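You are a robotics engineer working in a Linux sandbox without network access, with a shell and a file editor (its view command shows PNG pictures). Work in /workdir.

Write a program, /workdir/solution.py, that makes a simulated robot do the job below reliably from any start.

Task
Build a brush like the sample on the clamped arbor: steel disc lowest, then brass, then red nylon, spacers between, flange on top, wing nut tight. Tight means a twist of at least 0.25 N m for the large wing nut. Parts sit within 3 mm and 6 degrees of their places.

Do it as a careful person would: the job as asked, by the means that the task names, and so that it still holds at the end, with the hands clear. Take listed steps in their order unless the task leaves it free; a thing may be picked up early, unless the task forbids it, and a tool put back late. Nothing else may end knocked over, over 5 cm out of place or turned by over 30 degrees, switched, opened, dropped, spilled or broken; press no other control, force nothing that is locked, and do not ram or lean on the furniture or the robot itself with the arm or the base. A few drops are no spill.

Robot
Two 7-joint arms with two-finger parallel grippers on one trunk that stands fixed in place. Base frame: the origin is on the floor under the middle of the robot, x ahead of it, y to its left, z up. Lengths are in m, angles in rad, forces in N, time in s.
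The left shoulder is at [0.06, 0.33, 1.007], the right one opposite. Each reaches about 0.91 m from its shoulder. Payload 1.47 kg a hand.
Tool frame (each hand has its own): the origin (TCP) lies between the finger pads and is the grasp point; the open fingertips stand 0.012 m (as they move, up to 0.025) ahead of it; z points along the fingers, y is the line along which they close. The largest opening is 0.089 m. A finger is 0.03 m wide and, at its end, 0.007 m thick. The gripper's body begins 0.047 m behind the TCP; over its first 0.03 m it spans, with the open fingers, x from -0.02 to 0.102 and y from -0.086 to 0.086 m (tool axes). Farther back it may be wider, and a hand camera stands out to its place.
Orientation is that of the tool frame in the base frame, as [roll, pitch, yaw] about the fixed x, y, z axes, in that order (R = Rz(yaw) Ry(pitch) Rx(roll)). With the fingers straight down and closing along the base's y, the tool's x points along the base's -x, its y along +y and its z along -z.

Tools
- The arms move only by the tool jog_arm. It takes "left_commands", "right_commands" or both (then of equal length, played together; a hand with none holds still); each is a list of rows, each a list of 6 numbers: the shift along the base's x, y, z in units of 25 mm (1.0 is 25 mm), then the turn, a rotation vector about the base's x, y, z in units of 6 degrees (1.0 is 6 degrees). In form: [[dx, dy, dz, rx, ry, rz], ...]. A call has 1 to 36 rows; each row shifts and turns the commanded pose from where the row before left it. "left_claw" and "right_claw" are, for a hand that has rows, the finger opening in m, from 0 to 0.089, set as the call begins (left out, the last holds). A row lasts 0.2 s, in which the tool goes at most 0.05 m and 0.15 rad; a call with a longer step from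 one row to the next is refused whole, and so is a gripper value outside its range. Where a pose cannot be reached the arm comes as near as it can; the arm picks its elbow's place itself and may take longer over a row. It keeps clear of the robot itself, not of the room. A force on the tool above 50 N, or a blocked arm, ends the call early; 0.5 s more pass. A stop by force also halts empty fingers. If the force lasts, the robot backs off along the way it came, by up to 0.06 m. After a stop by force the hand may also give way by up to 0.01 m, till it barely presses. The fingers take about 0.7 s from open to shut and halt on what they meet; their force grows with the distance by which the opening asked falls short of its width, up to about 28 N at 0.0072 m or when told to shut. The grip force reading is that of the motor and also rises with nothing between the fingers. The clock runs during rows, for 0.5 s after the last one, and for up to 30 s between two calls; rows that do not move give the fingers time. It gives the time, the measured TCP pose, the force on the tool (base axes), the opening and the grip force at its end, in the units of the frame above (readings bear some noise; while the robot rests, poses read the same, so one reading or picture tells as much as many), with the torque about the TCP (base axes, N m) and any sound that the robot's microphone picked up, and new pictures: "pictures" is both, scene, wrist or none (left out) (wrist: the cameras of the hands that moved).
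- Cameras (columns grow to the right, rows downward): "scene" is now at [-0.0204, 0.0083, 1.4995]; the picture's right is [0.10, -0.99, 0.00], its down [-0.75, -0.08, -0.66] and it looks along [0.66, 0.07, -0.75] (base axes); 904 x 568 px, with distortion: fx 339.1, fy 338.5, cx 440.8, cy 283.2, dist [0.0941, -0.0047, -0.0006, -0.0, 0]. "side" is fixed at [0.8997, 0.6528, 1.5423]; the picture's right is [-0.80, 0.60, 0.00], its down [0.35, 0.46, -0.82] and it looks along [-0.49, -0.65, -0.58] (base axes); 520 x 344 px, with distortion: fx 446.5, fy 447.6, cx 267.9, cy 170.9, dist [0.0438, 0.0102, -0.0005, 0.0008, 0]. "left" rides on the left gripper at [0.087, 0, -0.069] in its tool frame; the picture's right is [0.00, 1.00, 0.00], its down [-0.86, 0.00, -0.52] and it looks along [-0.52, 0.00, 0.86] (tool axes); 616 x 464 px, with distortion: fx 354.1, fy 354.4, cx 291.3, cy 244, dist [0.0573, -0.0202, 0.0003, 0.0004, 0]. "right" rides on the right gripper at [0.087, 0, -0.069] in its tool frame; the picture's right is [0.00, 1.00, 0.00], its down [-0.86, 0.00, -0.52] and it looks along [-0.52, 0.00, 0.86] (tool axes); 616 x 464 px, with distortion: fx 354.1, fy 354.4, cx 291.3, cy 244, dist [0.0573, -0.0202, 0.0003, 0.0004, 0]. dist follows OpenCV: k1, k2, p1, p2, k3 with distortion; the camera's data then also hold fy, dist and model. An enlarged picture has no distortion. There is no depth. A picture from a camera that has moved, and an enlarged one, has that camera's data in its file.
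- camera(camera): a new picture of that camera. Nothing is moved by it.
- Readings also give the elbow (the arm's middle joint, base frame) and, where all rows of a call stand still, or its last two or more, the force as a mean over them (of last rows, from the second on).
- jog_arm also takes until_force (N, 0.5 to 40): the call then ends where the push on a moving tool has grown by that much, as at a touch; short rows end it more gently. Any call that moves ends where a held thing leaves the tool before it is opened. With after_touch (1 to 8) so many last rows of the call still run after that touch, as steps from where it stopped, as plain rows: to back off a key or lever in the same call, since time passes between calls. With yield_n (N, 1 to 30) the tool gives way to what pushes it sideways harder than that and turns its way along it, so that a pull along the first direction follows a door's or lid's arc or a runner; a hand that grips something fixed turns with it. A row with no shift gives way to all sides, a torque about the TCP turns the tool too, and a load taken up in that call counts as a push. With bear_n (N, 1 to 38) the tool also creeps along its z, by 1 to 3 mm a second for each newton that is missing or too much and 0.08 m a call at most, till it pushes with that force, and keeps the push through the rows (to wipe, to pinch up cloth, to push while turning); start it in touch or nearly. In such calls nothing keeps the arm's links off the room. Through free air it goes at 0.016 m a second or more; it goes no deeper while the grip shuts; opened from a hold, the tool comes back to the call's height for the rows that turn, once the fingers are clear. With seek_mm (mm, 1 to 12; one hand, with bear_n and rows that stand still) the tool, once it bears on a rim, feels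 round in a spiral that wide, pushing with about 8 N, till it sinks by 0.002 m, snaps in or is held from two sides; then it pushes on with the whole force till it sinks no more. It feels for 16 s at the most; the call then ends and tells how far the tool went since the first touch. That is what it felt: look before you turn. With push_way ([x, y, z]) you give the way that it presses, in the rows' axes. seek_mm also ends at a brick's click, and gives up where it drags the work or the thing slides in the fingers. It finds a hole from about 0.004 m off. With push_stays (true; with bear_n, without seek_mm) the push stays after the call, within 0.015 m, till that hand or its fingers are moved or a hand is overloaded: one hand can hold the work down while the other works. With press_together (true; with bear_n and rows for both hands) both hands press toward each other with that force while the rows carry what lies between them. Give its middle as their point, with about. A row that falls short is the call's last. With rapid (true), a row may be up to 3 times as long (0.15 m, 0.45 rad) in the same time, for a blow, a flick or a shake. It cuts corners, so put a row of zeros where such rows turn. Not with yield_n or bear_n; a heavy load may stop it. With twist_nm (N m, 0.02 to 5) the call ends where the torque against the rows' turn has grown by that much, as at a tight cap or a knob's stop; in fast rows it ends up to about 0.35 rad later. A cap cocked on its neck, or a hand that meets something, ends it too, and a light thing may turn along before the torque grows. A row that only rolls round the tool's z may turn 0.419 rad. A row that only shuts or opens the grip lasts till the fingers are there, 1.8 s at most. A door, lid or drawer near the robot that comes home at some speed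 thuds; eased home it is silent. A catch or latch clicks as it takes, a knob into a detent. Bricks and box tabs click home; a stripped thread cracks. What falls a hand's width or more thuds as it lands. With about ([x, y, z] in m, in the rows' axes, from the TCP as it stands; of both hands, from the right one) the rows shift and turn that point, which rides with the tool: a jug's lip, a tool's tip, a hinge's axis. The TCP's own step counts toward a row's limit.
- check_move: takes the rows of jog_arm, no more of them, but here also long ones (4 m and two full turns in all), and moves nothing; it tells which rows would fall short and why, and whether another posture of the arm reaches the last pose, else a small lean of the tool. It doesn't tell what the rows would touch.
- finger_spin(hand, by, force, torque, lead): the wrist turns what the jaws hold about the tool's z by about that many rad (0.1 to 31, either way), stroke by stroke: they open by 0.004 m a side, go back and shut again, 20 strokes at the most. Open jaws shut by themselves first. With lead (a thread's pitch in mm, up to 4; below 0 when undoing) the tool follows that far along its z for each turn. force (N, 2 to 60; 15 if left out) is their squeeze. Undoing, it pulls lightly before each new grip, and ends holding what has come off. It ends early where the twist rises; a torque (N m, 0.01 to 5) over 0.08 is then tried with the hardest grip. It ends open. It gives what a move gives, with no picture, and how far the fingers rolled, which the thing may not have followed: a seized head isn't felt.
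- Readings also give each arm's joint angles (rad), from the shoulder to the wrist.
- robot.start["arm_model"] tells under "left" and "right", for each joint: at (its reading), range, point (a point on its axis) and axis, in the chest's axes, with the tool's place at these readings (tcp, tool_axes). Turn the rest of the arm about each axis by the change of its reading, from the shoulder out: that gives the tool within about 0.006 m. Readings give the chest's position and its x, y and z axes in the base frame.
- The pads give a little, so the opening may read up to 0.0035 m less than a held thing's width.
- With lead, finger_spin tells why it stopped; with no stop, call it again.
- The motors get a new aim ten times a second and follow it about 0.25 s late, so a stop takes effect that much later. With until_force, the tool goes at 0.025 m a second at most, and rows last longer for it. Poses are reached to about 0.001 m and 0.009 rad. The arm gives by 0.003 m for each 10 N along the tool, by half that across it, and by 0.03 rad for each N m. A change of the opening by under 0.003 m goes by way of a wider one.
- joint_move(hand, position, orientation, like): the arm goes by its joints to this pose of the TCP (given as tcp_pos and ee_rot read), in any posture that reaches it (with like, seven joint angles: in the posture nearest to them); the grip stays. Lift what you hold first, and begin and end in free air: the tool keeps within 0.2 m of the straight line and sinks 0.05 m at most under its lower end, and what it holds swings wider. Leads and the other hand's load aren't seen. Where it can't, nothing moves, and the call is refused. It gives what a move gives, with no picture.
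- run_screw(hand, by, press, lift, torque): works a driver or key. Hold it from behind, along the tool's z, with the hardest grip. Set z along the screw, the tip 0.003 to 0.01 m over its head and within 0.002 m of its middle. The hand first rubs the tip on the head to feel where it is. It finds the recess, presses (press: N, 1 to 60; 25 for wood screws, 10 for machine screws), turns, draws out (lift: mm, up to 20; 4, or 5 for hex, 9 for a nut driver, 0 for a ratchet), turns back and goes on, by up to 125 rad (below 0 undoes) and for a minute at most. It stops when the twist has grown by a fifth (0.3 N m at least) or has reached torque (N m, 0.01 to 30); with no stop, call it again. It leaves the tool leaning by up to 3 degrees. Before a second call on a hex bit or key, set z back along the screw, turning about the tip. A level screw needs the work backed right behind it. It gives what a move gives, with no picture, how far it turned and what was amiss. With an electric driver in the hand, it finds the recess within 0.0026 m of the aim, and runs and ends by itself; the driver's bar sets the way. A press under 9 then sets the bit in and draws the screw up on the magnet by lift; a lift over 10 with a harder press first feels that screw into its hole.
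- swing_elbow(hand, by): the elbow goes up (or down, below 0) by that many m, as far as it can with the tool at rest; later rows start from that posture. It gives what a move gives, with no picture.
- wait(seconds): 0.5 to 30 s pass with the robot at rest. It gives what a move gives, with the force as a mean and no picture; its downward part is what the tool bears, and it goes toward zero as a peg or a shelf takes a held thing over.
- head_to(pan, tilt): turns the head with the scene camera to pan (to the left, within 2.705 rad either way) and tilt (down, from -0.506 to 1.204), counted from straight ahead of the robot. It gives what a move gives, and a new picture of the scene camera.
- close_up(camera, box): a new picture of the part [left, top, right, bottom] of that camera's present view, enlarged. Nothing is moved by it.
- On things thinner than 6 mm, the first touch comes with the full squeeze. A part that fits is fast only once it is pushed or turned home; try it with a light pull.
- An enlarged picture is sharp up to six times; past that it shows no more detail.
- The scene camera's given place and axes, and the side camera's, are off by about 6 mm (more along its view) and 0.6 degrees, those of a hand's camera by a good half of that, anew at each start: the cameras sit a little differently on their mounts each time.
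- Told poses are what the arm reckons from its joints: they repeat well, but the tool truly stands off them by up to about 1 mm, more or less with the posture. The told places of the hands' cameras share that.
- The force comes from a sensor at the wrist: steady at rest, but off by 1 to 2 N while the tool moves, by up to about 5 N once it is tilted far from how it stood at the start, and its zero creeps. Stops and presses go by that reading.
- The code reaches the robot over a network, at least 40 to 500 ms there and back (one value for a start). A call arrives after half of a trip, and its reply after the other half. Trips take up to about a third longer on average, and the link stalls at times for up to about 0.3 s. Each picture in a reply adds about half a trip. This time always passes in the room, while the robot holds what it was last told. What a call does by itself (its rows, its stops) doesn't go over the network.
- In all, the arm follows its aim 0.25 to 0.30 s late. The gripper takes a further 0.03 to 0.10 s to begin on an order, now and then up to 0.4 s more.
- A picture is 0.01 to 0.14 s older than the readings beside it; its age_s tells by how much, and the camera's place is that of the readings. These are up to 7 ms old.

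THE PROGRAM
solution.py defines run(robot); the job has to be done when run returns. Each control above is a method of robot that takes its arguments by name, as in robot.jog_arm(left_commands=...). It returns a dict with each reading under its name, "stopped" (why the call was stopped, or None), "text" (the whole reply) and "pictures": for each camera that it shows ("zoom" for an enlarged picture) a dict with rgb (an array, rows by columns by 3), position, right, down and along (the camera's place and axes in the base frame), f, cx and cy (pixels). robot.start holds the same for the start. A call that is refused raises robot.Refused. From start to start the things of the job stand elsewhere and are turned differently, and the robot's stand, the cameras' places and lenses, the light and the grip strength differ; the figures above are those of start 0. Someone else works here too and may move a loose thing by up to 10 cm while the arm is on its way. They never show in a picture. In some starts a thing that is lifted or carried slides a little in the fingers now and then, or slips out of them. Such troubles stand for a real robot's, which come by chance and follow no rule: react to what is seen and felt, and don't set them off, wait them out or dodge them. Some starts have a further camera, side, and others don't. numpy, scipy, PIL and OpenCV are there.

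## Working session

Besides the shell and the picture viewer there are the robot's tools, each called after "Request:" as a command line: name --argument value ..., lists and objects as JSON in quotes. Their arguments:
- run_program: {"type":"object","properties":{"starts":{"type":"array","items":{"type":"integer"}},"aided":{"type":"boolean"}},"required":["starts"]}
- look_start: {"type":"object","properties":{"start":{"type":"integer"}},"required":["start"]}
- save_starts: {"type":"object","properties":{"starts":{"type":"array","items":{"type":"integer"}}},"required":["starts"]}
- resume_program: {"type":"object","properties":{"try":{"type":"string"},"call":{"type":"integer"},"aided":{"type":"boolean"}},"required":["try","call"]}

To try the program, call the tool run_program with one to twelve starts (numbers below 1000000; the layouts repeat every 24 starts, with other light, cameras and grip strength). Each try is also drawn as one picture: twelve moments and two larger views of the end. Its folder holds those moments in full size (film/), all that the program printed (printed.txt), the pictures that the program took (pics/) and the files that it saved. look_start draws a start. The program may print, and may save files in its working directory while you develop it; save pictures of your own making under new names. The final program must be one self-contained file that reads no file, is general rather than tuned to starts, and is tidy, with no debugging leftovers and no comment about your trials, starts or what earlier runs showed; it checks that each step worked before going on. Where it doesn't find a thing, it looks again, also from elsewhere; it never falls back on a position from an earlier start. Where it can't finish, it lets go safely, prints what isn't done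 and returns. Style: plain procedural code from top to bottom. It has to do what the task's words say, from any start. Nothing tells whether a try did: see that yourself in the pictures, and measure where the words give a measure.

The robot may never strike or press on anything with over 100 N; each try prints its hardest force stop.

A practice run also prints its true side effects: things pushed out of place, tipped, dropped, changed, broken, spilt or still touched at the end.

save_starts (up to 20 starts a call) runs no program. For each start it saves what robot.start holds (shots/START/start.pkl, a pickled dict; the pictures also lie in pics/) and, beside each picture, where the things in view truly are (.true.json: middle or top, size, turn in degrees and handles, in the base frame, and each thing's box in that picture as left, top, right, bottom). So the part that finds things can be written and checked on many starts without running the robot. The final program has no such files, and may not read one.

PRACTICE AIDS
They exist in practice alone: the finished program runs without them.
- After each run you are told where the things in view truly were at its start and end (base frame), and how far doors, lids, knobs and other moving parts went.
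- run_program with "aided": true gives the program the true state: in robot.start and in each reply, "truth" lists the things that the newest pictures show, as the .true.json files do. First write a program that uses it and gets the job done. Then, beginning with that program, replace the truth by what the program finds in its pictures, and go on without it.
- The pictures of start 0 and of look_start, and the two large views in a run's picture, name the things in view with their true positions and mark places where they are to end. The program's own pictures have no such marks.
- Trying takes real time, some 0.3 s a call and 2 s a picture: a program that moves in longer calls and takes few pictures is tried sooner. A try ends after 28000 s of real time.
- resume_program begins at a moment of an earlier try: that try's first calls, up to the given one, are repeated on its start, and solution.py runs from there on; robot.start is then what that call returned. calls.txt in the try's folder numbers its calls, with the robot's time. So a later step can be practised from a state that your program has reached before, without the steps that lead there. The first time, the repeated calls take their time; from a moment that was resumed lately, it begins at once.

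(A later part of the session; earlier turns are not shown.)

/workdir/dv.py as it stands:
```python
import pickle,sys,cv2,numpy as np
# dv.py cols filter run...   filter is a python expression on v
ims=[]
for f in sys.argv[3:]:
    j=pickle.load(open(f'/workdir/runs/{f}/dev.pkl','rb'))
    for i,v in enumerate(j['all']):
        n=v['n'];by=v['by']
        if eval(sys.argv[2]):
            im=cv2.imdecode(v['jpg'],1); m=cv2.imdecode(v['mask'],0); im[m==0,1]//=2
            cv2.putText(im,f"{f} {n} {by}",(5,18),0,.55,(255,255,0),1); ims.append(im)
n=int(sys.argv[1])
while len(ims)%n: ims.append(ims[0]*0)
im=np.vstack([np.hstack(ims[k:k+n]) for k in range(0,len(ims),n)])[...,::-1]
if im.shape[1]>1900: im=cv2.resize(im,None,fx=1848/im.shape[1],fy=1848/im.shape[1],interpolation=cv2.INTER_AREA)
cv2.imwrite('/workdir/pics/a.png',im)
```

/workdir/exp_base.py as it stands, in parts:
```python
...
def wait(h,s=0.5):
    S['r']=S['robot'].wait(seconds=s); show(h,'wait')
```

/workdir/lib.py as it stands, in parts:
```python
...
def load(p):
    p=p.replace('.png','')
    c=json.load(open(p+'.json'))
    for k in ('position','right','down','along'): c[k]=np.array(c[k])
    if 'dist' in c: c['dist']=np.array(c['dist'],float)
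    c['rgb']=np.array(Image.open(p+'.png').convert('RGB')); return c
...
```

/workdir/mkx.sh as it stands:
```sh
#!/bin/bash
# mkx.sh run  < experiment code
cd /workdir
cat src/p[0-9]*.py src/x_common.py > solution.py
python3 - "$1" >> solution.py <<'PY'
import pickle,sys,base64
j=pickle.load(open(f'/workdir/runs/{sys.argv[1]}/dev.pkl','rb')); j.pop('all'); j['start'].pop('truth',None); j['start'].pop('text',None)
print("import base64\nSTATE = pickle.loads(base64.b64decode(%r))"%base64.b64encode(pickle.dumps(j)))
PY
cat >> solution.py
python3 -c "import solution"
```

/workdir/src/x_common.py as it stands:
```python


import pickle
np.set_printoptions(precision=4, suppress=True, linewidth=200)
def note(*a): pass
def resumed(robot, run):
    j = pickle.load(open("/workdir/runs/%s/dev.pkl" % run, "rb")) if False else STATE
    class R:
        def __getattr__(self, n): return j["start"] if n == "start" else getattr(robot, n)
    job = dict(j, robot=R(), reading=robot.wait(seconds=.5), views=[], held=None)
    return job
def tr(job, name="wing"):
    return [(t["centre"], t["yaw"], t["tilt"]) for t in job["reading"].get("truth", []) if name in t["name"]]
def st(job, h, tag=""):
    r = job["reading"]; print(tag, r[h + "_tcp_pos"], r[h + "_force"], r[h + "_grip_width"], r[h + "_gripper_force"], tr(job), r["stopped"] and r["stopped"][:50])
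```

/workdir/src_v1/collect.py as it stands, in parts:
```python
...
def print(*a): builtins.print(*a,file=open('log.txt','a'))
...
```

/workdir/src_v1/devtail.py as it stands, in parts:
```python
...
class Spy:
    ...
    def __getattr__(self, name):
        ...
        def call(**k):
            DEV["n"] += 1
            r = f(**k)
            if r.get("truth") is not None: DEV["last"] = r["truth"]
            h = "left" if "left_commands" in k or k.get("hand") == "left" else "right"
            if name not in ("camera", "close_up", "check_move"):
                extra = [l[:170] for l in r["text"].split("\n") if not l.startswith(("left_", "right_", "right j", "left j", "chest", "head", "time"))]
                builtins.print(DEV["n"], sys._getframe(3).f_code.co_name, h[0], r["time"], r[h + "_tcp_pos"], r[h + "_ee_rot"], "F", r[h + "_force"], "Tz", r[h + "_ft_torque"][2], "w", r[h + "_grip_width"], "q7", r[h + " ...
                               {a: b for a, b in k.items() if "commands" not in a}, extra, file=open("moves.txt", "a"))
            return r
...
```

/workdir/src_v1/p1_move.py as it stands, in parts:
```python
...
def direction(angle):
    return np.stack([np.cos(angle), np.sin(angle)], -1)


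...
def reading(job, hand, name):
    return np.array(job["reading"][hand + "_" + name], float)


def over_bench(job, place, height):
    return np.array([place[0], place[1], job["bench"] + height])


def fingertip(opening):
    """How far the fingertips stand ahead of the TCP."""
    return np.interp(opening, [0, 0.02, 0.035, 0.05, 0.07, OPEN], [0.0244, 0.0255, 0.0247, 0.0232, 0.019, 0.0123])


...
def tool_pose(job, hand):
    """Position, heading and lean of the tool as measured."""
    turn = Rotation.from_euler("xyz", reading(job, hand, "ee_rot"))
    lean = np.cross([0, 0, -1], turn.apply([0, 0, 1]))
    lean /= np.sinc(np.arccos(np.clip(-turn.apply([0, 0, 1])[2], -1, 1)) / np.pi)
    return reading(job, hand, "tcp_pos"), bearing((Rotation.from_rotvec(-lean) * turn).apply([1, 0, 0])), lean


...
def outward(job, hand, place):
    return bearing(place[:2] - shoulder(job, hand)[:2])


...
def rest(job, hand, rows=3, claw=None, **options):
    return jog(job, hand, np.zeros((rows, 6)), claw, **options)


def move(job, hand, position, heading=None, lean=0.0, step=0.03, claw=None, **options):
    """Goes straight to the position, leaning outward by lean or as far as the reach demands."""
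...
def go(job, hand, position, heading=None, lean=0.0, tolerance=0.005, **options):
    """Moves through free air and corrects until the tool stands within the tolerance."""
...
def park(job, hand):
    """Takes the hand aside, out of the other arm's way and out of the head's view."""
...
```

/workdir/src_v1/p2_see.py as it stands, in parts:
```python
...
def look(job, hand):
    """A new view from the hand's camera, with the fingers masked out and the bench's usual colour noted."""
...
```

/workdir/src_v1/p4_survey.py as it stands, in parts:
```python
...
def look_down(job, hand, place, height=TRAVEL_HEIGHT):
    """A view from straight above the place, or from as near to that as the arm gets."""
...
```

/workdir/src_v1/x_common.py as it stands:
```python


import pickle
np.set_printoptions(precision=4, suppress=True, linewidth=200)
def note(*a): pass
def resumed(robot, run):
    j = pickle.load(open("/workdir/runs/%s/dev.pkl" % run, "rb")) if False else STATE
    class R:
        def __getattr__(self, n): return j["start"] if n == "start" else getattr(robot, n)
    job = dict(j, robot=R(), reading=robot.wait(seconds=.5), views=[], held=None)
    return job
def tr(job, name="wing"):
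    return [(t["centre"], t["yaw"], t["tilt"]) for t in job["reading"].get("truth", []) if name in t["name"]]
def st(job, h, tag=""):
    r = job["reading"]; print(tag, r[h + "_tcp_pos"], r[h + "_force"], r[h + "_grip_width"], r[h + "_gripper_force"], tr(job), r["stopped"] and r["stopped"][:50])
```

```bash
cd /workdir; for s in 145 147 151 154 156 158 160 163 165 166; do echo "== $s"; grep -E "held|tip|seat|seek|felt|twists|pressed" runs/022_start$s/log.txt | sed 's/\[[0-9]*\] //' | tr '\n' ';' | sed 's/held/\n/g' | cut -c1-260; echo; done
```

```text
== 145

 steel [ 0.18  0.6  14.24] 0.53 24.24;tip steel -12.29;seat steel 0.11;felt 9.88;
 spacer [ 0.96  0.61 17.6 ] 0.49 26.6;tip spacer -12.95;seat spacer -0.25;felt 8.98;
 brass [-0.28  0.75 13.64] 0.66 23.64;tip brass -12.69;seat brass 0.11;felt 9.78;
 spacer [ 0.22  0.55 17.3 ] 0.44 26.3;tip spacer -12.25;seat spacer 19.05;seek -1.35;seat spacer -1.35;felt 8.88;
 nylon [ 2.77  0.45 14.05] 0.61 24.04;tip nylon 2.51;
 nylon [-0.66  0.53 17.55] 0.66 27.55;tip nylon -11.1;seat nylon -1.2;felt 9.78;
 flange [ 0.68  0.21 18.1 ] 0.6 26.1;tip flange -12.65;seat flange 0.15;felt 7.88;
 nut [ 0.9   0.99 16.9 ] 0.25 26.9;tip nut -5.95;seat nut 0.05;felt 18.78;pressed 8.52 8.15;pressed 7.77 7.15;pressed 7.02 6.55;twists [0.1  0.1  0.1  0.13 0.12 0.14 0.16 0.2  0.21 0.24 0.26 0.33 0.37 0.37 0.39 0.45 0.51 0.53];felt 9.48;

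== 147

 steel [ 0.91 -0.7  14.04] 0.53 24.04;tip steel -11.97;seat steel 0.23;felt 10.0;
 spacer [-0.75 -0.7  17.89] 0.5 26.9;tip spacer -9.33;seat spacer 48.27;seek -0.23;seat spacer -0.23;felt 8.8;
 brass [ 0.65 -1.01 13.84] 0.64 23.84;tip brass -2.27;seat brass 49.73;seek 0.13;seat brass 0.13;felt 9.9;
 spacer [ 0.47 -0.62 17.7 ] 0.51 26.7;tip spacer -12.83;seat spacer -0.03;felt 8.9;
 nylon [-0.31 -1.14 13.84] 0.61 23.84;tip nylon -12.27;seat nylon 13.03;seek -0.17;seat nylon -0.17;felt 9.8;
 flange [-0.65 -0.79 18.4 ] 0.59 26.4;tip flange -12.43;seat flange -0.03;felt 7.7;
 nut [ 0.48 -0.99 16.7 ] 0.26 26.7;tip nut -5.73;seat nut 0.27;felt 18.9;pressed 8.72 8.87;pressed 7.97 7.67;pressed 7.22 6.17;twists [0.12 0.1  0.12 0.17 0.16 0.22 0.27 0.4  0.38 0.44 0.53 0.64];felt 9.6;

== 151

 steel [-0.66 -0.87 13.84] 0.54 23.84;tip steel -10.85;seat steel 1.55;felt 10.22;
 spacer [-3.43 -0.64 17.78] 0.42 26.8;tip spacer -3.21;seat spacer 57.79;seek -1.71;seat spacer -1.71;felt 8.92;
 brass [-0.55 -0.86 14.24] 0.67 24.24;tip brass -12.35;seat brass -0.35;felt 9.92;
 spacer [ 1.24 -0.52 17.71] 0.4 26.7;tip spacer -4.81;seat spacer 29.39;seek 0.09;seat spacer 0.09;felt 9.02;
 nylon [ 0.52 -1.02 13.84] 0.65 23.84;tip nylon -12.35;seat nylon 12.25;seek -0.05;seat nylon -0.05;felt 9.92;
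 flange [ 1.23 -0.93 18.2 ] 0.58 26.2;tip flange -12.81;seat flange 2.79;seek -0.01;seat flange -0.01;felt 7.92;
 nut [-1.36 -1.35 16.61] 0.36 26.6;tip nut -5.91;seat nut 0.09;felt 18.72;pressed 8.51 8.89;pressed 7.77 7.09;pressed 7.01 6.89;twists [0.13 0.12 0.17 0.15 0.13 0.17 0.22 0.25 0.32 0.43 0.46 0.55 0.6 ];felt 9.82;

== 154

 steel [ 1.29  0.89 13.54] 0.51 23.54;tip steel -10.62;seat steel 0.98;felt 10.25;
 spacer [ 0.3   0.42 17.7 ] 0.49 26.7;tip spacer -11.48;seat spacer 0.22;felt 9.25;
 brass [ 7.1   1.1  14.42] 0.57 24.44;tip brass 5.98;
 brass [-0.86  0.72 21.43] 0.63 31.42;tip brass -2.9;seat brass 49.1;seek -1.0;seat brass -1.0;felt 10.25;
 spacer [-1.07  0.55 17.8 ] 0.51 26.8;tip spacer -11.48;seat spacer 21.22;seek 0.02;seat spacer 0.02;felt 9.25;
 nylon [ 0.84  0.99 14.45] 0.67 24.44;tip nylon -10.92;seat nylon -0.12;felt 10.05;
 flange [-0.85  0.98 18.4 ] 0.6 26.4;tip flange -11.08;seat flange -0.18;felt 8.25;
 nut [ 0.21  1.41 17.3 ] 0.34 27.3;tip nut -5.78;seat nut 0.22;felt 19.05;pressed 8.75 9.22;pressed 8.0 7.22;pressed 7.25 7.42;twists [0.1  0.13 0.1  0.11 0.17 0.17 0.18 0.27 0.36 0.32 0.51 0.49 0.65];felt 9.95;

== 156

 steel [ 0.5   0.75 13.94] 0.55 23.94;tip steel -12.22;seat steel 7.08;seek 1.08;seat steel 1.08;felt 10.45;
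 spacer [ 1.44  0.14 17.4 ] 0.47 26.4;tip spacer -0.88;seat spacer 60.12;seek 0.82;seat spacer 0.82;felt 9.25;
 brass [ 1.03  0.58 13.74] 0.66 23.74;tip brass -12.62;seat brass 14.28;seek 0.58;seat brass 0.58;felt 10.65;
 spacer [ 0.47  0.16 17.8 ] 0.52 26.8;tip spacer -4.68;seat spacer 30.22;seek 0.52;seat spacer 0.52;felt 9.25;
 nylon [ 0.71  0.59 13.95] 0.7 23.94;tip nylon -10.32;seat nylon 13.48;seek 0.58;seat nylon 0.58;felt 10.55;
 flange [ 0.65  0.4  18.6 ] 0.61 26.6;tip flange -12.58;seat flange 0.12;felt 8.45;

== 158

 steel [ 0.18 -0.69 13.84] 0.52 23.84;tip steel -12.1;seat steel 0.5;felt 9.87;
 spacer [-0.26 -0.31 17.8 ] 0.53 26.8;tip spacer -10.96;seat spacer 0.04;felt 9.17;
 brass [ 0.77 -0.41 14.14] 0.65 24.14;tip brass -11.6;seat brass 34.9;seek -0.2;seat brass -0.2;felt 10.17;
 spacer [ 0.32 -0.35 17.4 ] 0.51 26.4;tip spacer -10.46;seat spacer 21.14;seek 0.24;seat spacer 0.24;felt 9.17;
 nylon [ 0.29  0.12 14.14] 0.67 24.14;tip nylon -11.8;seat nylon -0.2;felt 9.77;
 flange [ 2.22 -0.17 18.8 ] 0.59 26.8;tip flange -11.36;seat flange 1.74;felt 7.87;
 nut [ 0.95 -1.11 16.1 ] 0.3 26.1;tip nut -1.26;seat nut 4.74;seek 0.44;seat nut 0.44;felt 18.87;pressed 8.58 8.54;pressed 7.84 8.24;pressed 7.09 7.04;twists [0.13 0.14 0.17 0.14 0.18 0.23 0.19 0.3  0.37 0.42 0.49 0.58];felt 9.77;

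== 160

 steel [ 1.05 -0.45 14.55] 0.53 24.54;tip steel -12.03;seat steel 0.17;felt 10.24;
 spacer [ 1.12 -0.38 17.5 ] 0.42 26.5;tip spacer -12.89;seat spacer 13.71;seek 0.01;seat spacer 0.01;felt 9.14;
 brass [-0.07 -0.48 14.04] 0.67 24.04;tip brass -13.33;seat brass 0.17;felt 10.34;
 spacer [ 0.05 -0.27 18.1 ] 0.4 27.1;tip spacer -12.59;seat spacer -0.09;felt 9.34;
 nylon [ 0.9  -0.4  13.94] 0.67 23.94;tip nylon -9.33;seat nylon 13.47;seek 0.47;seat nylon 0.47;felt 10.24;
 flange [ 0.28 -0.5  18.5 ] 0.6 26.5;tip flange -10.89;seat flange 0.11;felt 8.14;felt 1.54;

== 163

 steel [-0.92 -1.18 14.34] 0.55 24.34;tip steel -12.19;seat steel -0.09;felt 9.48;
 spacer [-1.27 -0.5  17.6 ] 0.43 26.6;tip spacer -11.95;seat spacer 40.35;seek -0.45;seat spacer -0.45;felt 8.58;
 brass [-3.7  -1.39 13.84] 0.65 23.84;tip brass -12.99;seat brass -0.09;felt 9.58;
 spacer [-0.98 -0.19 17.8 ] 0.49 26.8;tip spacer -12.35;seat spacer -0.15;felt 8.68;
 nylon [-3.49 -0.69 13.63] 0.7 23.64;tip nylon -11.69;seat nylon 0.31;felt 9.68;
 flange [-1.41 -0.88 17.8 ] 0.58 25.8;tip flange -10.85;seat flange -0.35;felt 7.68;
 nut [ 0.67 -1.11 16.8 ] 0.24 26.8;tip nut -6.55;seat nut -0.55;felt 18.68;pressed 8.56 8.65;pressed 7.81 7.45;pressed 7.06 6.65;twists [0.16 0.14 0.16 0.16 0.22 0.25 0.3  0.36 0.43 0.5  0.46 0.59];felt 9.38;

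== 165

 steel [ 1.04 -0.4  13.84] 0.53 23.84;tip steel -2.42;seat steel 68.58;seek 0.38;seat steel 0.38;felt 9.75;
 spacer [ 0.12 -0.51 17.7 ] 0.48 26.7;tip spacer -11.18;seat spacer 0.02;felt 8.55;
 brass [-1.82 -0.58 13.94] 0.66 23.94;tip brass -2.62;seat brass 49.38;seek -0.12;seat brass -0.12;felt 9.85;
 spacer [-0.61 -0.13 17.5 ] 0.49 26.5;tip spacer -12.58;seat spacer 8.12;seek 0.12;seat spacer 0.12;felt 8.75;
 nylon [ 0.24 -0.58 13.84] 0.69 23.84;tip nylon -10.62;seat nylon 5.48;seek -0.32;seat nylon -0.32;felt 9.85;
 flange [ 0.1 -0.4 18.3] 0.63 26.3;tip flange -11.58;seat flange 5.12;seek -0.68;seat flange -0.68;felt 7.55;
 nut [ 0.47 -0.94 16.7 ] 0.37 26.7;tip nut -6.08;seat nut -0.08;felt 18.65;pressed 8.37 8.42;pressed 7.62 7.12;pressed 6.87 6.32;twists [0.11 0.11 0.15 0.14 0.16 0.13 0.15 0.18 0.16 0.25 0.2  0.3  0.33 0.35 0.43 0.42 0.45 0.54];felt 9.25;

== 166

 steel [-1.5   0.83 13.94] 0.57 23.94;tip steel -12.53;seat steel -0.23;felt 9.24;
 spacer [-0.41  0.58 17.7 ] 0.41 26.7;tip spacer -12.19;seat spacer -0.99;felt 8.24;
 brass [ 0.23  0.82 13.74] 0.66 23.74;tip brass -11.23;seat brass -0.43;felt 9.44;
 spacer [-0.1   0.96 17.7 ] 0.45 26.7;tip spacer -12.49;seat spacer -0.69;felt 8.34;
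 nylon [-0.16  0.75 13.74] 0.65 23.74;tip nylon -11.33;seat nylon -0.53;felt 9.34;
 flange [-0.29  0.94 18.3 ] 0.58 26.3;tip flange -11.69;seat flange -0.89;felt 7.34;
 nut [-0.17  1.12 17.1 ] 0.36 27.1;tip nut -6.79;seat nut -0.79;felt 18.04;pressed 7.94 8.01;pressed 7.19 7.11;pressed 6.44 5.91;twists [0.06 0.09 0.13 0.1  0.1  0.13 0.16 0.18 0.25 0.35 0.42 0.45 0.59];felt 9.14;
```

```bash
cd /workdir && grep -n "does not reach" runs/022_start156/log.txt | head -4; awk '$1>=255 && $1<=272' runs/022_start156/moves.txt | cut -c1-300; for s in 145 160; do grep -B1 "left the tool" runs/022_start$s/moves.txt | cut -c1-220; done
```

```text
29:[176] PRINT Setback: the left arm does not reach [0.69 0.13 1.04]
30:[183] PRINT Setback: the left arm does not reach [0.7  0.13 1.04]
41:[243] PRINT Setback: the left arm does not reach [ 0.58 -0.11  1.04]
42:[249] PRINT Setback: the left arm does not reach [ 0.58 -0.11  1.04]
255 move l 625.9 [0.5625, -0.1015, 1.0404] [3.14, -0.271, -0.712] F [0.2, 0.4, 0.4] Tz 0.01 w 0.0439 q7 0.483 {'left_claw': 0.044} ['left hand out of reach, approached as far as the arm can: row 1 (row 1: joint 1 at its end (1 is at the shoulder); short by 0.01 m and 0.087 rad)']
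256 move l 627.7 [0.5422, -0.0848, 1.0395] [-3.141, -0.49, -0.703] F [0.6, 0.6, 0.6] Tz -0.01 w 0.0884 q7 0.661 {'left_claw': 0.0888} []
258 move l 630.6 [0.5615, -0.1013, 1.0399] [3.136, -0.262, -0.707] F [0.0, 0.2, 0.2] Tz 0.02 w 0.0439 q7 0.482 {'left_claw': 0.044} ['left hand out of reach, approached as far as the arm can: row 2 (row 2: joint 1 at its end (1 is at the shoulder); short by 0.005 m and 0.035 rad)']
259 move l 631.8 [0.5614, -0.1012, 1.0399] [3.138, -0.265, -0.705] F [0.2, 0.6, 0.5] Tz 0.0 w 0.0439 q7 0.485 {'left_claw': 0.044} ['left hand out of reach, approached as far as the arm can: row 1 (row 1: joint 1 at its end (1 is at the shoulder); short by 0.01 m and 0.087 rad)']
260 move l 632.9 [0.5614, -0.1012, 1.0399] [3.138, -0.265, -0.705] F [0.4, 0.6, 0.4] Tz 0.0 w 0.0439 q7 0.485 {'left_claw': 0.044} ['left hand out of reach, approached as far as the arm can: row 1 (row 1: joint 1 at its end (1 is at the shoulder); short by 0.01 m and 0.087 rad)']
261 move l 634.1 [0.5614, -0.1012, 1.0399] [3.138, -0.265, -0.705] F [0.3, 0.7, 0.4] Tz 0.0 w 0.0439 q7 0.485 {'left_claw': 0.044} ['left hand out of reach, approached as far as the arm can: row 1 (row 1: joint 1 at its end (1 is at the shoulder); short by 0.01 m and 0.087 rad)']
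262 move l 635.9 [0.5432, -0.0849, 1.0402] [3.141, -0.504, -0.714] F [0.5, 0.2, 0.4] Tz 0.01 w 0.0887 q7 0.651 {'left_claw': 0.0888} []
264 move l 638.7 [0.5619, -0.1016, 1.0398] [3.136, -0.265, -0.714] F [0.1, 0.4, 0.6] Tz 0.0 w 0.0439 q7 0.492 {'left_claw': 0.044} ['left hand out of reach, approached as far as the arm can: row 3 (row 3: joint 1 at its end (1 is at the shoulder); short by 0.009 m and 0.087 rad)']
265 move l 639.9 [0.5619, -0.1012, 1.04] [3.138, -0.267, -0.712] F [0.1, 0.3, 0.1] Tz 0.01 w 0.0445 q7 0.494 {'left_claw': 0.044} ['left hand out of reach, approached as far as the arm can: row 1 (row 1: joint 1 at its end (1 is at the shoulder); short by 0.01 m and 0.087 rad)']
266 move l 641.1 [0.562, -0.1012, 1.04] [3.138, -0.267, -0.712] F [0.5, 0.6, 0.4] Tz -0.01 w 0.0445 q7 0.494 {'left_claw': 0.044} ['left hand out of reach, approached as far as the arm can: row 1 (row 1: joint 1 at its end (1 is at the shoulder); short by 0.01 m and 0.087 rad)']
267 move l 642.3 [0.562, -0.1012, 1.04] [3.138, -0.267, -0.712] F [0.2, 0.6, 0.4] Tz 0.0 w 0.0445 q7 0.494 {'left_claw': 0.044} ['left hand out of reach, approached as far as the arm can: row 1 (row 1: joint 1 at its end (1 is at the shoulder); short by 0.01 m and 0.087 rad)']
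268 move l 644.1 [0.5424, -0.0855, 1.0401] [-3.14, -0.497, -0.712] F [0.8, 0.2, 0.4] Tz 0.0 w 0.0887 q7 0.67 {'left_claw': 0.0888} []
270 move l 646.8 [0.561, -0.1014, 1.0399] [3.138, -0.265, -0.712] F [0.6, 0.7, 0.5] Tz -0.01 w 0.0435 q7 0.49 {'left_claw': 0.044} ['left hand out of reach, approached as far as the arm can: row 2 (row 2: joint 1 at its end (1 is at the shoulder); short by 0.005 m and 0.035 rad)']
271 move l 648.0 [0.5619, -0.1013, 1.0397] [3.14, -0.269, -0.712] F [0.4, 0.6, 0.4] Tz 0.0 w 0.0435 q7 0.492 {'left_claw': 0.044} ['left hand out of reach, approached as far as the arm can: row 1 (row 1: joint 1 at its end (1 is at the shoulder); short by 0.01 m and 0.087 rad)']
272 move l 649.2 [0.5619, -0.1013, 1.0398] [3.14, -0.269, -0.712] F [0.3, 0.5, 0.5] Tz 0.01 w 0.0435 q7 0.492 {'left_claw': 0.044} ['left hand out of reach, approached as far as the arm can: row 1 (row 1: joint 1 at its end (1 is at the shoulder); short by 0.01 m and 0.087 rad)']
151 move l 340.1 [0.673, 0.0569, 1.0405] [3.1, -0.002, 1.049] F [0.0, -0.2, 0.1] Tz 0.0 w 0.0216 q7 1.353 {} []
152 move l 342.8 [0.5884, 0.0662, 1.0403] [3.138, -0.011, 0.073] F [0.3, -0.2, 0.4] Tz 0.02 w 0.0016 q7 0.41 {} ['heard: thud', 'stopped in row 9 (left hand): the held thing left the tool; the commanded pose is now the m
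--
219 move l 502.5 [0.6728, 0.134, 1.0398] [3.141, 0.0, 0.113] F [0.0, -0.1, -0.4] Tz 0.0 w 0.0521 q7 0.244 {} []
220 move l 505.4 [0.5656, 0.08, 1.0391] [3.14, 0.0, -0.127] F [0.4, -0.1, -0.2] Tz 0.0 w 0.0324 q7 0.164 {} ['heard: thud', 'stopped in row 7 (left hand): the held thing left the tool; the commanded pose is now the measu
82 squeeze r 192.6 [0.4978, 0.14, 0.8738] [-3.138, 0.01, 2.501] F [0.0, -0.2, -0.3] Tz 0.01 w 0.0512 q7 -1.398 {'right_claw': 0.032} []
83 move r 194.6 [0.4991, 0.1398, 0.9733] [-3.14, 0.002, 2.499] F [0.6, -0.4, -0.2] Tz 0.01 w 0.0316 q7 -1.454 {} ['stopped in row 7 (right hand): the held thing left the tool; the commanded pose is now the measured one']
--
201 move r 447.6 [0.5005, -0.2881, 1.0393] [3.14, 0.003, 1.112] F [0.5, -0.4, -0.8] Tz -0.01 w 0.0188 q7 -1.011 {} []
202 move r 450.2 [0.4956, -0.0607, 1.0394] [3.138, 0.002, 0.107] F [0.1, -0.1, -0.4] Tz 0.0 w 0.0 q7 0.468 {} ['heard: thud', 'stopped in row 10 (right hand): the held thing left the tool; the commanded pose is now the m
```

```bash
cd /workdir && tail -4 runs/022_start160/log.txt; python3 - <<'EOF'
import pickle,numpy as np
j=pickle.load(open('runs/022_start156/dev.pkl','rb'))
for h in ('left','right'):
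    m=j['start']['arm_model'][h]
    print(h,m['range'],j['start'][h+'_joint angles'])
    print(np.round(m['point'],3).tolist()); print(np.round(m['axis'],2).tolist())
EOF
grep -c "out of reach" runs/022_start*/moves.txt; grep -h "out of reach" runs/022_start*/moves.txt | grep -o "row [0-9]*: [^;]*;" | sed 's/row [0-9]*: //' | sort | uniq -c
./mkx.sh 022_start156 <<'EOF'
def run(robot):
    job=resumed(robot,""); h="left"
    def q(tag): r=job["reading"]; print(tag, r[h+"_joint angles"], r[h+"_elbow"], r[h+"_tcp_pos"], [l[:200] for l in r["text"].split("\n") if not l.startswith(("left_", "right_", "right j", "left j", "chest", "head", "time"))])
    q("at")
    p=over_bench(job,(.576,-.113),.19)
    job["reading"]=robot.swing_elbow(hand=h,by=-0.05); q("down")
    move(job,h,p); q("move")
    job["reading"]=robot.swing_elbow(hand=h,by=0.1); q("up")
    move(job,h,p); q("move")
    move(job,h,p); q("move")
    park(job,h); q("park")
    move(job,h,p,-.7); q("move")
    move(job,h,p); q("move")
EOF
```

```text
[206] wings 128.92
[211] felt 1.54
[214] PRINT Setback: the nut part no longer lies where it was
[275] PRINT Not done: no nut part is to be seen on the bench. Still missing: tight nut.
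left [[-3.05433, 3.05433], [-2.02458, 2.05949], [-3.05433, 3.05433], [-0.05236, 3.15905], [-3.05433, 3.05433], [-1.65806, 3.10669], [-3.05433, 3.05433]] [1.621, -0.761, -0.592, 1.784, -0.436, 1.986, -2.161]
[[0.06, 0.33, 0.0], [0.06, 0.33, 0.0], [0.07, 0.532, 0.212], [0.098, 0.499, 0.242], [0.283, 0.28, 0.446], [0.283, 0.28, 0.446], [0.326, 0.217, 0.349]]
[[0.0, 0.0, -1.0], [1.0, -0.05, 0.0], [-0.03, -0.69, -0.72], [0.85, 0.36, -0.38], [-0.51, 0.76, -0.41], [0.83, 0.56, 0.0], [-0.0, -0.0, 1.0]]
right [[-3.05433, 3.05433], [-2.02458, 2.05949], [-3.05433, 3.05433], [-0.05236, 3.15905], [-3.05433, 3.05433], [-1.65806, 3.10669], [-3.05433, 3.05433]] [0.607, -0.07, 0.082, 1.426, 0.005, 1.785, -2.45]
[[0.06, -0.33, 0.0], [0.06, -0.33, 0.0], [0.043, -0.342, 0.292], [0.084, -0.308, 0.296], [0.329, -0.105, 0.445], [0.329, -0.105, 0.445], [0.387, -0.057, 0.348]]
[[0.0, 0.0, 1.0], [-0.57, 0.82, 0.0], [-0.06, -0.04, 1.0], [-0.64, 0.77, -0.01], [0.75, 0.62, 0.21], [-0.64, 0.77, 0.0], [-0.0, 0.0, -1.0]]
runs/022_start145/moves.txt:0
runs/022_start147/moves.txt:0
runs/022_start151/moves.txt:0
runs/022_start154/moves.txt:0
runs/022_start156/moves.txt:66
runs/022_start158/moves.txt:0
runs/022_start160/moves.txt:0
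runs/022_start163/moves.txt:0
runs/022_start165/moves.txt:0
runs/022_start166/moves.txt:0
     66 joint 1 at its end (1 is at the shoulder);
```

Request:
resume_program --try "022_start156" --call 255 --aided true

```text
start 156: the program ran to its end; ended at 648 s after 9 calls; force stops 0; side effects: none; picture: runs/023_start156/film.png
truly, at the start (base frame, m): steel brush disc middle [0.49, 0.178, 0.855], turned -57.0 degrees; arbor spacer middle [0.536, 0.102, 0.854], turned 133.0 degrees; brass brush disc middle [0.628, 0.316, 0.855], turned -109.0 degrees; arbor spacer middle [0.461, 0.254, 0.854], turned -75.0 degrees; nylon brush disc middle [0.695, 0.134, 0.855], turned -97.0 degrees; clamping flange middle [0.562, 0.029, 0.854], turned -74.0 degrees; large wing nut middle [0.576, -0.113, 0.861], turned -62.0 degrees; safety goggles middle [0.73, -0.02, 0.887], turned -90.0 degrees; mounted brush sample middle [0.689, -0.172, 0.915], turned -88.0 degrees
truly, at the end (base frame, m): steel brush disc middle [0.595, 0.09, 0.905], turned -85.0 degrees; arbor spacer middle [0.595, 0.09, 0.933], turned -104.0 degrees; brass brush disc middle [0.595, 0.09, 0.924], turned -150.0 degrees; arbor spacer middle [0.595, 0.089, 0.914], turned -115.0 degrees; nylon brush disc middle [0.595, 0.09, 0.943], turned -37.0 degrees; clamping flange middle [0.595, 0.09, 0.952], turned -4.0 degrees; large wing nut middle [0.576, -0.113, 0.861], turned -62.0 degrees; mounted brush sample middle [0.689, -0.172, 0.915], turned -88.0 degrees; safety goggles middle [0.73, -0.02, 0.887], turned -90.0 degrees; wire wheel switch middle [0.817, 0.062, 0.885], turned to -0.0 degrees (shut 0.0, open 35.0); wire wheel middle [0.9, 0.151, 0.98], turned to 0.0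 degrees (shut 0.0, open 360.0); steel bar middle [0.69, 0.28, 0.856], turned -90.0 degrees
truly, parts that move: wire wheel switch turns from 0 (shut) to 35 (open) degrees: -0 at the start, -0 to -0 on the way, -0 at the end; wire wheel turns from 0 (shut) to 360 (open) degrees: 0 at the start, 0 to 0 on the way, 0 at the end
at [3.054, -0.962, -1.627, 1.262, -1.096, 1.463, 0.483] [0.3061, 0.2991, 1.1719] [0.5622, -0.1015, 1.0404] []
down [3.056, -1.005, -1.571, 1.257, -1.155, 1.499, 0.497] [0.311, 0.299, 1.1641] [0.5622, -0.1016, 1.0406] ['left hand out of reach, approached as far as the arm can: row 1']
move [3.056, -1.004, -1.571, 1.255, -1.154, 1.501, 0.497] [0.311, 0.299, 1.1641] [0.5622, -0.1015, 1.0404] ['left hand out of reach, approached as far as the arm can: row 1 (row 1: joint 1 at its end (1 is at the shoulder); short by 0.009 m and 0.087 rad)']
up [3.056, -0.983, -1.6, 1.257, -1.124, 1.482, 0.49] [0.3079, 0.2979, 1.168] [0.5622, -0.1015, 1.0404] ['left hand out of reach, approached as far as the arm can: row 1']
move [3.056, -0.983, -1.6, 1.257, -1.124, 1.482, 0.49] [0.3079, 0.2979, 1.168] [0.5622, -0.1016, 1.0404] ['left hand out of reach, approached as far as the arm can: row 1 (row 1: joint 1 at its end (1 is at the shoulder); short by 0.009 m and 0.087 rad)']
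move [3.056, -0.983, -1.6, 1.257, -1.124, 1.482, 0.49] [0.3079, 0.2979, 1.168] [0.5622, -0.1016, 1.0404] ['left hand out of reach, approached as far as the arm can: row 1 (row 1: joint 1 at its end (1 is at the shoulder); short by 0.009 m and 0.087 rad)']
park [1.606, -1.141, -0.546, 1.625, -0.799, 2.424, 0.12] [0.096, 0.5771, 1.1701] [0.3312, 0.452, 1.2163] []
move [0.796, 0.873, -0.26, 0.569, 0.204, 1.637, -0.044] [0.25, 0.1561, 1.1572] [0.5751, -0.1143, 1.0406] []
move [0.796, 0.866, -0.262, 0.585, 0.202, 1.628, -0.047] [0.249, 0.1572, 1.158] [0.5762, -0.113, 1.0401] []
```

```bash
cd /workdir && sed -i 's/"q7", r\[h + "_joint angles"\]\[6\],/"q", r[h + "_joint angles"],/' src/devtail.py && ./mkx.sh 022_start156 <<'EOF'
def run(robot):
    job=resumed(robot,""); h="left"
    def q(tag): r=job["reading"]; print(tag, r["time"], r[h+"_joint angles"], r[h+"_elbow"], r[h+"_tcp_pos"], [l[:200] for l in r["text"].split("\n") if not l.startswith(("left_", "right_", "right j", "left j", "chest", "head", "time"))])
    q("at")
    park(job,h); q("park")
    job["reading"]=robot.joint_move(hand=h,position=reading(job,h,"tcp_pos").tolist(),orientation=reading(job,h,"ee_rot").tolist(),like=[0,-.3,0,1.5,0,1.8,0]); q("jm")
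    for p in [(.45,.5),(.4,.3),(.69,.13),(.45,.25),(.576,-.113),(.33,.2),(.5,.6),(.6,.09)]:
        move(job,h,over_bench(job,p,.19),outward(job,h,np.array(p))); q("move")
    park(job,h); q("park")
    for p in [(.45,.5),(.69,.13)]:
        move(job,h,over_bench(job,p,.19),outward(job,h,np.array(p))); q("move")
    h="right"; park(job,"left"); q("right")
    job["reading"]=robot.joint_move(hand=h,position=reading(job,h,"tcp_pos").tolist(),orientation=reading(job,h,"ee_rot").tolist(),like=[0,-.3,0,1.5,0,1.8,0]); q("jm")
    for p in [(.45,-.5),(.69,-.13),(.576,.113)]:
        move(job,h,over_bench(job,p,.19),outward(job,h,np.array(p))); q("move")
EOF
```

```text
(no output)
```

Request:
resume_program --try "022_start156" --call 255 --aided true

```text
start 156: the program ran to its end; ended at 696 s after 19 calls; force stops 0; side effects: none; picture: runs/024_start156/film.png
truly, at the start (base frame, m): steel brush disc middle [0.49, 0.178, 0.855], turned -57.0 degrees; arbor spacer middle [0.536, 0.102, 0.854], turned 133.0 degrees; brass brush disc middle [0.628, 0.316, 0.855], turned -109.0 degrees; arbor spacer middle [0.461, 0.254, 0.854], turned -75.0 degrees; nylon brush disc middle [0.695, 0.134, 0.855], turned -97.0 degrees; clamping flange middle [0.562, 0.029, 0.854], turned -74.0 degrees; large wing nut middle [0.576, -0.113, 0.861], turned -62.0 degrees; safety goggles middle [0.73, -0.02, 0.887], turned -90.0 degrees; mounted brush sample middle [0.689, -0.172, 0.915], turned -88.0 degrees
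truly, at the end (base frame, m): steel brush disc middle [0.595, 0.09, 0.905], turned -85.0 degrees; brass brush disc middle [0.595, 0.09, 0.924], turned -150.0 degrees; nylon brush disc middle [0.595, 0.09, 0.943], turned -37.0 degrees; clamping flange middle [0.595, 0.09, 0.952], turned -4.0 degrees; large wing nut middle [0.576, -0.113, 0.861], turned -62.0 degrees; safety goggles middle [0.73, -0.02, 0.887], turned -90.0 degrees; steel bar middle [0.69, 0.28, 0.856], turned -90.0 degrees; wire wheel switch middle [0.817, 0.062, 0.885], turned to -0.0 degrees (shut 0.0, open 35.0); steel bar middle [0.74, 0.28, 0.856], turned -87.0 degrees; wire wheel middle [0.9, 0.151, 0.98], turned to 0.0 degrees (shut 0.0, open 360.0); mounted brush sample middle [0.689, -0.172, 0.915], turned -88.0 degrees; washer middle [0.872, 0.347, 0.865], turned 128.0 degrees; nut middle [0.9, 0.333, 0.868], turned 139.0 degrees; nut middle [0.865, 0.378, 0.868], turned -121.0 degrees; bolt middle [0.898, 0.372, 0.873], turned 90.0 degrees; tape measure middle [0.73, 0.5, 0.883], turned -70.0 degrees
truly, parts that move: wire wheel switch turns from 0 (shut) to 35 (open) degrees: -0 at the start, -0 to -0 on the way, -0 at the end; wire wheel turns from 0 (shut) to 360 (open) degrees: 0 at the start, 0 to 0 on the way, 0 at the end; top tool cabinet drawer slides from 0 (shut) to 375 (open) mm: 0 at the start, 0 to 0 on the way, 0 at the end
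at 627.4 [3.054, -0.962, -1.627, 1.262, -1.096, 1.463, 0.483] [0.3061, 0.2991, 1.1719] [0.5622, -0.1015, 1.0404] []
park 632.9 [1.609, -1.138, -0.548, 1.621, -0.798, 2.428, 0.122] [0.0969, 0.5759, 1.17] [0.3313, 0.4512, 1.2165] []
jm 635.3 [0.569, -0.613, -0.541, 1.73, -0.325, 1.944, -0.588] [-0.0361, 0.424, 1.2729] [0.3313, 0.451, 1.2163] []
move 638.3 [0.375, -0.246, -0.705, 2.023, -0.161, 1.311, 0.14] [0.0421, 0.3739, 1.3011] [0.4498, 0.5005, 1.0404] []
move 641.1 [0.586, -0.52, -0.393, 2.276, -0.199, 1.353, 0.195] [-0.0149, 0.4039, 1.285] [0.3995, 0.2997, 1.04] []
move 645.1 [0.421, 0.845, -0.33, 0.614, 0.246, 1.695, -0.073] [0.2972, 0.2429, 1.1649] [0.69, 0.1308, 1.0396] []
move 648.4 [0.668, -0.302, -0.403, 2.114, -0.124, 1.306, 0.106] [0.0399, 0.372, 1.3011] [0.4504, 0.2496, 1.0402] []
move 652.3 [0.777, 0.866, -0.201, 0.576, 0.157, 1.63, -0.044] [0.251, 0.158, 1.1581] [0.5759, -0.1135, 1.0397] []
move 656.6 [0.801, -0.648, -0.265, 2.381, -0.159, 1.395, 0.166] [-0.0251, 0.4369, 1.2709] [0.3299, 0.2005, 1.0395] []
move 661.0 [0.353, 0.22, -1.011, 1.676, 0.19, 1.354, -0.14] [0.1607, 0.3399, 1.2868] [0.4995, 0.5995, 1.0396] []
move 665.9 [0.808, 0.459, -0.548, 1.286, 0.237, 1.459, -0.133] [0.1972, 0.226, 1.2498] [0.5999, 0.0903, 1.0397] []
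park 670.7 [0.733, -0.686, -0.59, 1.73, -0.394, 1.977, -0.496] [-0.034, 0.453, 1.2609] [0.3301, 0.4502, 1.2166] []
move 673.6 [0.614, -0.316, -0.899, 2.021, -0.251, 1.328, 0.211] [0.0349, 0.398, 1.296] [0.4494, 0.5004, 1.0396] []
move 678.0 [0.496, 0.874, -0.562, 0.602, 0.421, 1.719, -0.126] [0.2958, 0.234, 1.1611] [0.6896, 0.1297, 1.0401] []
right 683.1 [-0.07, -0.49, -0.213, 1.756, -0.101, 1.864, -0.874] [-0.0329, -0.3351, 1.29] [0.3304, -0.4504, 1.2161] []
jm 685.1 [0.565, -0.623, -0.536, 1.737, -0.323, 1.937, -0.59] [-0.0392, -0.4249, 1.2709] [0.3305, -0.4507, 1.2167] []
move 688.0 [0.367, -0.246, -0.696, 2.026, -0.164, 1.307, 0.141] [0.0421, -0.373, 1.3011] [0.4497, -0.5005, 1.0395] []
move 692.4 [0.428, 0.867, -0.37, 0.578, 0.283, 1.717, -0.084] [0.3, -0.2411, 1.1591] [0.6898, -0.1292, 1.039] []
move 695.5 [0.799, 0.843, -0.25, 0.625, 0.188, 1.606, -0.054] [0.245, -0.1578, 1.1639] [0.5761, 0.113, 1.04] []
```

```bash
cd /workdir && python3 dv.py 2 'n in (213,219,225,231)' 022_start160 || true; python3 - <<'EOF'
import pickle
j=pickle.load(open('/workdir/runs/022_start160/dev.pkl','rb'))
print([(v['n'],v['by']) for v in j['all'] if v['n']>200])
print([t for t in j['all'][-1]['truth'] if 'wing' in t['name']] , [t for v in j['all'] if v['n']==214 for t in v['truth'] if 'wing' in t['name']])
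EOF
python3 dv.py 3 '204<n<222' 022_start160
```

```text
[(205, 'look_down'), (214, 'look_down'), (216, 'look_down'), (218, 'look_down'), (220, 'look_down'), (222, 'look_down'), (224, 'look_down'), (226, 'look_down'), (228, 'look_down'), (230, 'look_down'), (232, 'look_down'), (234, 'look_down'), (237, 'look_down'), (239, 'look_down'), (241, 'look_down'), (243, 'look_down'), (246, 'circle_round'), (248, 'circle_round'), (250, 'circle_round'), (252, 'circle_round'), (254, 'circle_round'), (256, 'look_down'), (258, 'look_down'), (260, 'look_down'), (262, 'look_down'), (265, 'look_down'), (267, 'look_down'), (269, 'look_down'), (271, 'look_down'), (273, 'look_down'), (275, 'look_down')]
[{'name': 'large wing nut', 'centre': [0.387, -0.103, 0.857], 'size': [0.047, 0.019, 0.022], 'yaw': -104.0, 'tilt': 121, 'foot_top_z': [0.844, 0.871]}] [{'name': 'large wing nut', 'centre': [0.387, -0.103, 0.857], 'size': [0.047, 0.019, 0.022], 'yaw': -104.0, 'tilt': 121, 'foot_top_z': [0.844, 0.871]}]Traceback (most recent call last):
  File "/workdir/dv.py", line 13, in <module>
    im=np.vstack([np.hstack(ims[k:k+n]) for k in range(0,len(ims),n)])[...,::-1]
       ~~~~~~~~~^^^^^^^^^^^^^^^^^^^^^^^^^^^^^^^^^^^^^^^^^^^^^^^^^^^^^^
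    return _nx.concatenate(arrs, 0, dtype=dtype, casting=casting)
           ~~~~~~~~~~~~~~~^^^^^^^^^^^^^^^^^^^^^^^^^^^^^^^^^^^^^^^
ValueError: need at least one array to concatenate
```

View /workdir/pics/a.png

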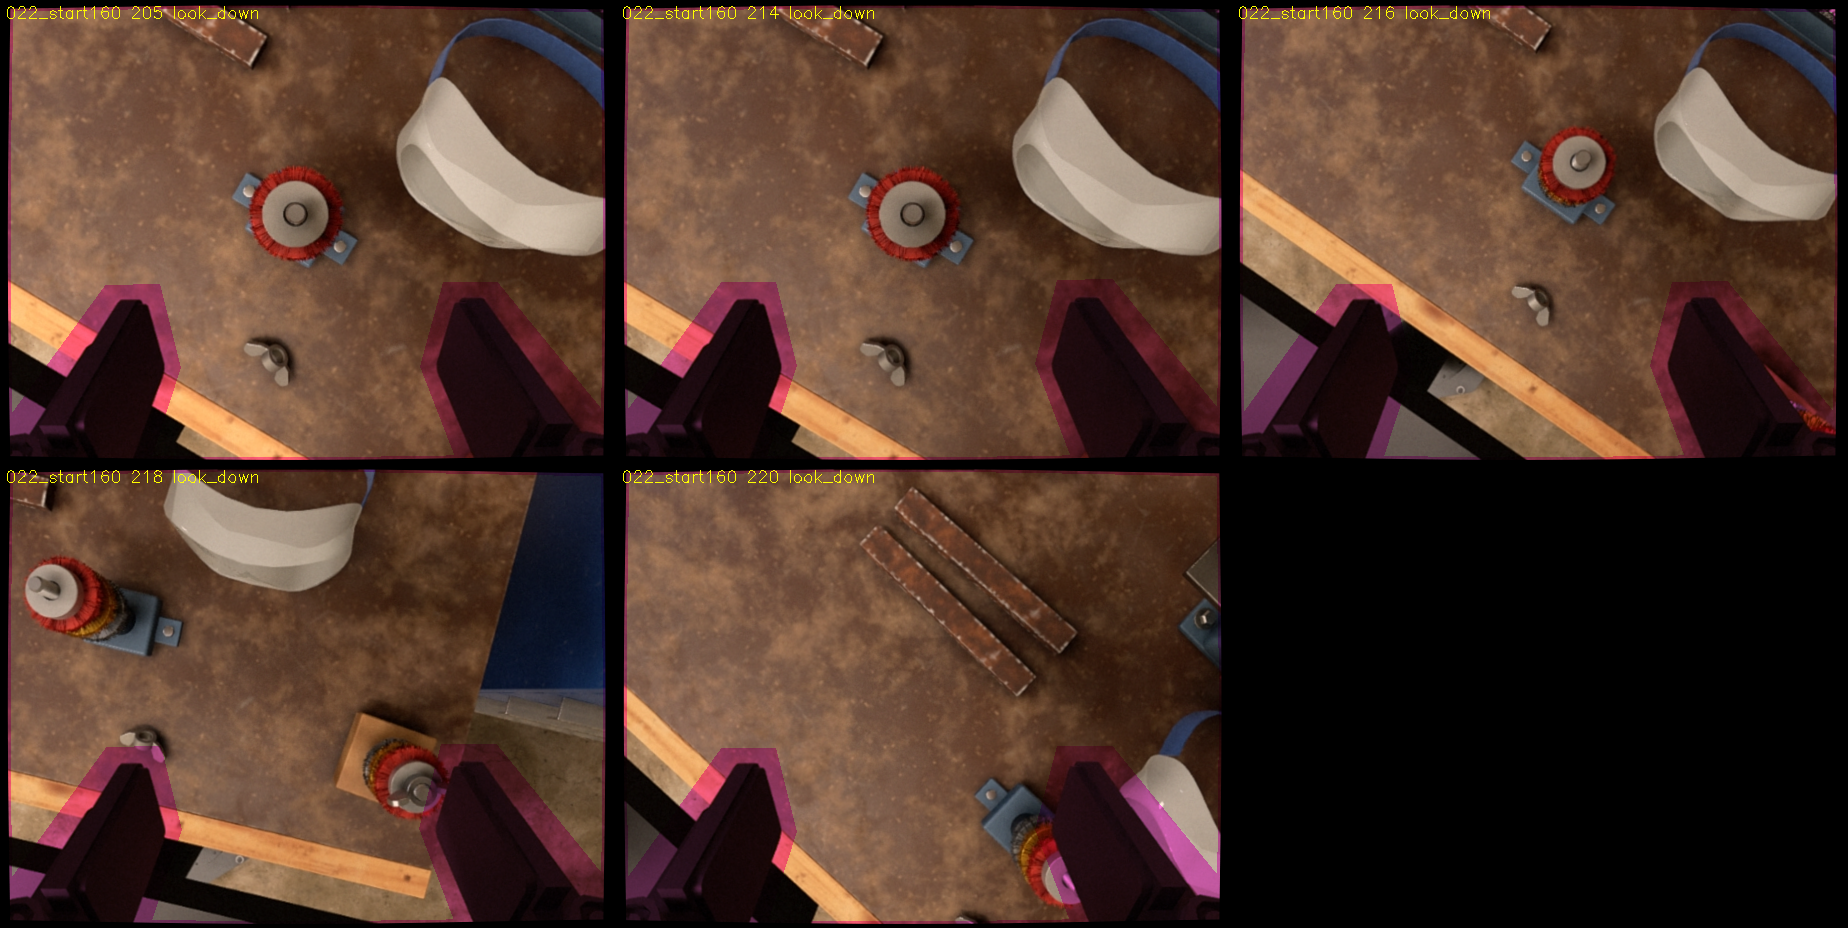

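```bash
cd /workdir && ./mkx.sh 022_start160 <<'EOF'
def run(robot):
    job=resumed(robot,""); h="right"; job["bench"]=job["bench_for"][h]
    c=np.array([.387,-.103]); wings=np.radians(166)
    v=look_down(job,h,c); pickle.dump(v,open("top.pkl","wb"))
    p=c+.006*direction(wings); hd=np.radians(-14)
    go(job,h,over_bench(job,p,.19),hd,claw=.062)
    tip=fingertip(.062)
    go(job,h,over_bench(job,p,tip+.03),hd,tolerance=.001)
    pickle.dump(look(job,h),open("near.pkl","wb")); st(job,h,"near")
    move(job,h,over_bench(job,p,tip-.006),hd,step=.001,until_force=3)
    foot=tool_pose(job,h)[0][2]-tip; print(foot)
    move(job,h,np.append(p,foot+fingertip(.046)+.0008),hd)
    for w in (.050,.0465,.0432):
        rest(job,h,4,claw=w); st(job,h,"w%g"%w)
    move(job,h,over_bench(job,p,.06),hd,step=.005); st(job,h,"up")
    pickle.dump(look(job,h),open("up.pkl","wb")); st(job,h,"up")
    job["reading"]=robot.wait(seconds=3); st(job,h,"wait")
    move(job,h,np.append(p,foot+fingertip(.046)+.0015),hd,step=.002,until_force=3); st(job,h,"down")
    for w in (.0485,.0452):
        rest(job,h,4,claw=w); st(job,h,"w%g"%w)
    move(job,h,over_bench(job,p,.05),hd,step=.005); st(job,h,"up")
    pickle.dump(look(job,h),open("up2.pkl","wb")); st(job,h,"up")
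    job["reading"]=robot.wait(seconds=3); st(job,h,"wait")
EOF
```

```text
(no output)
```

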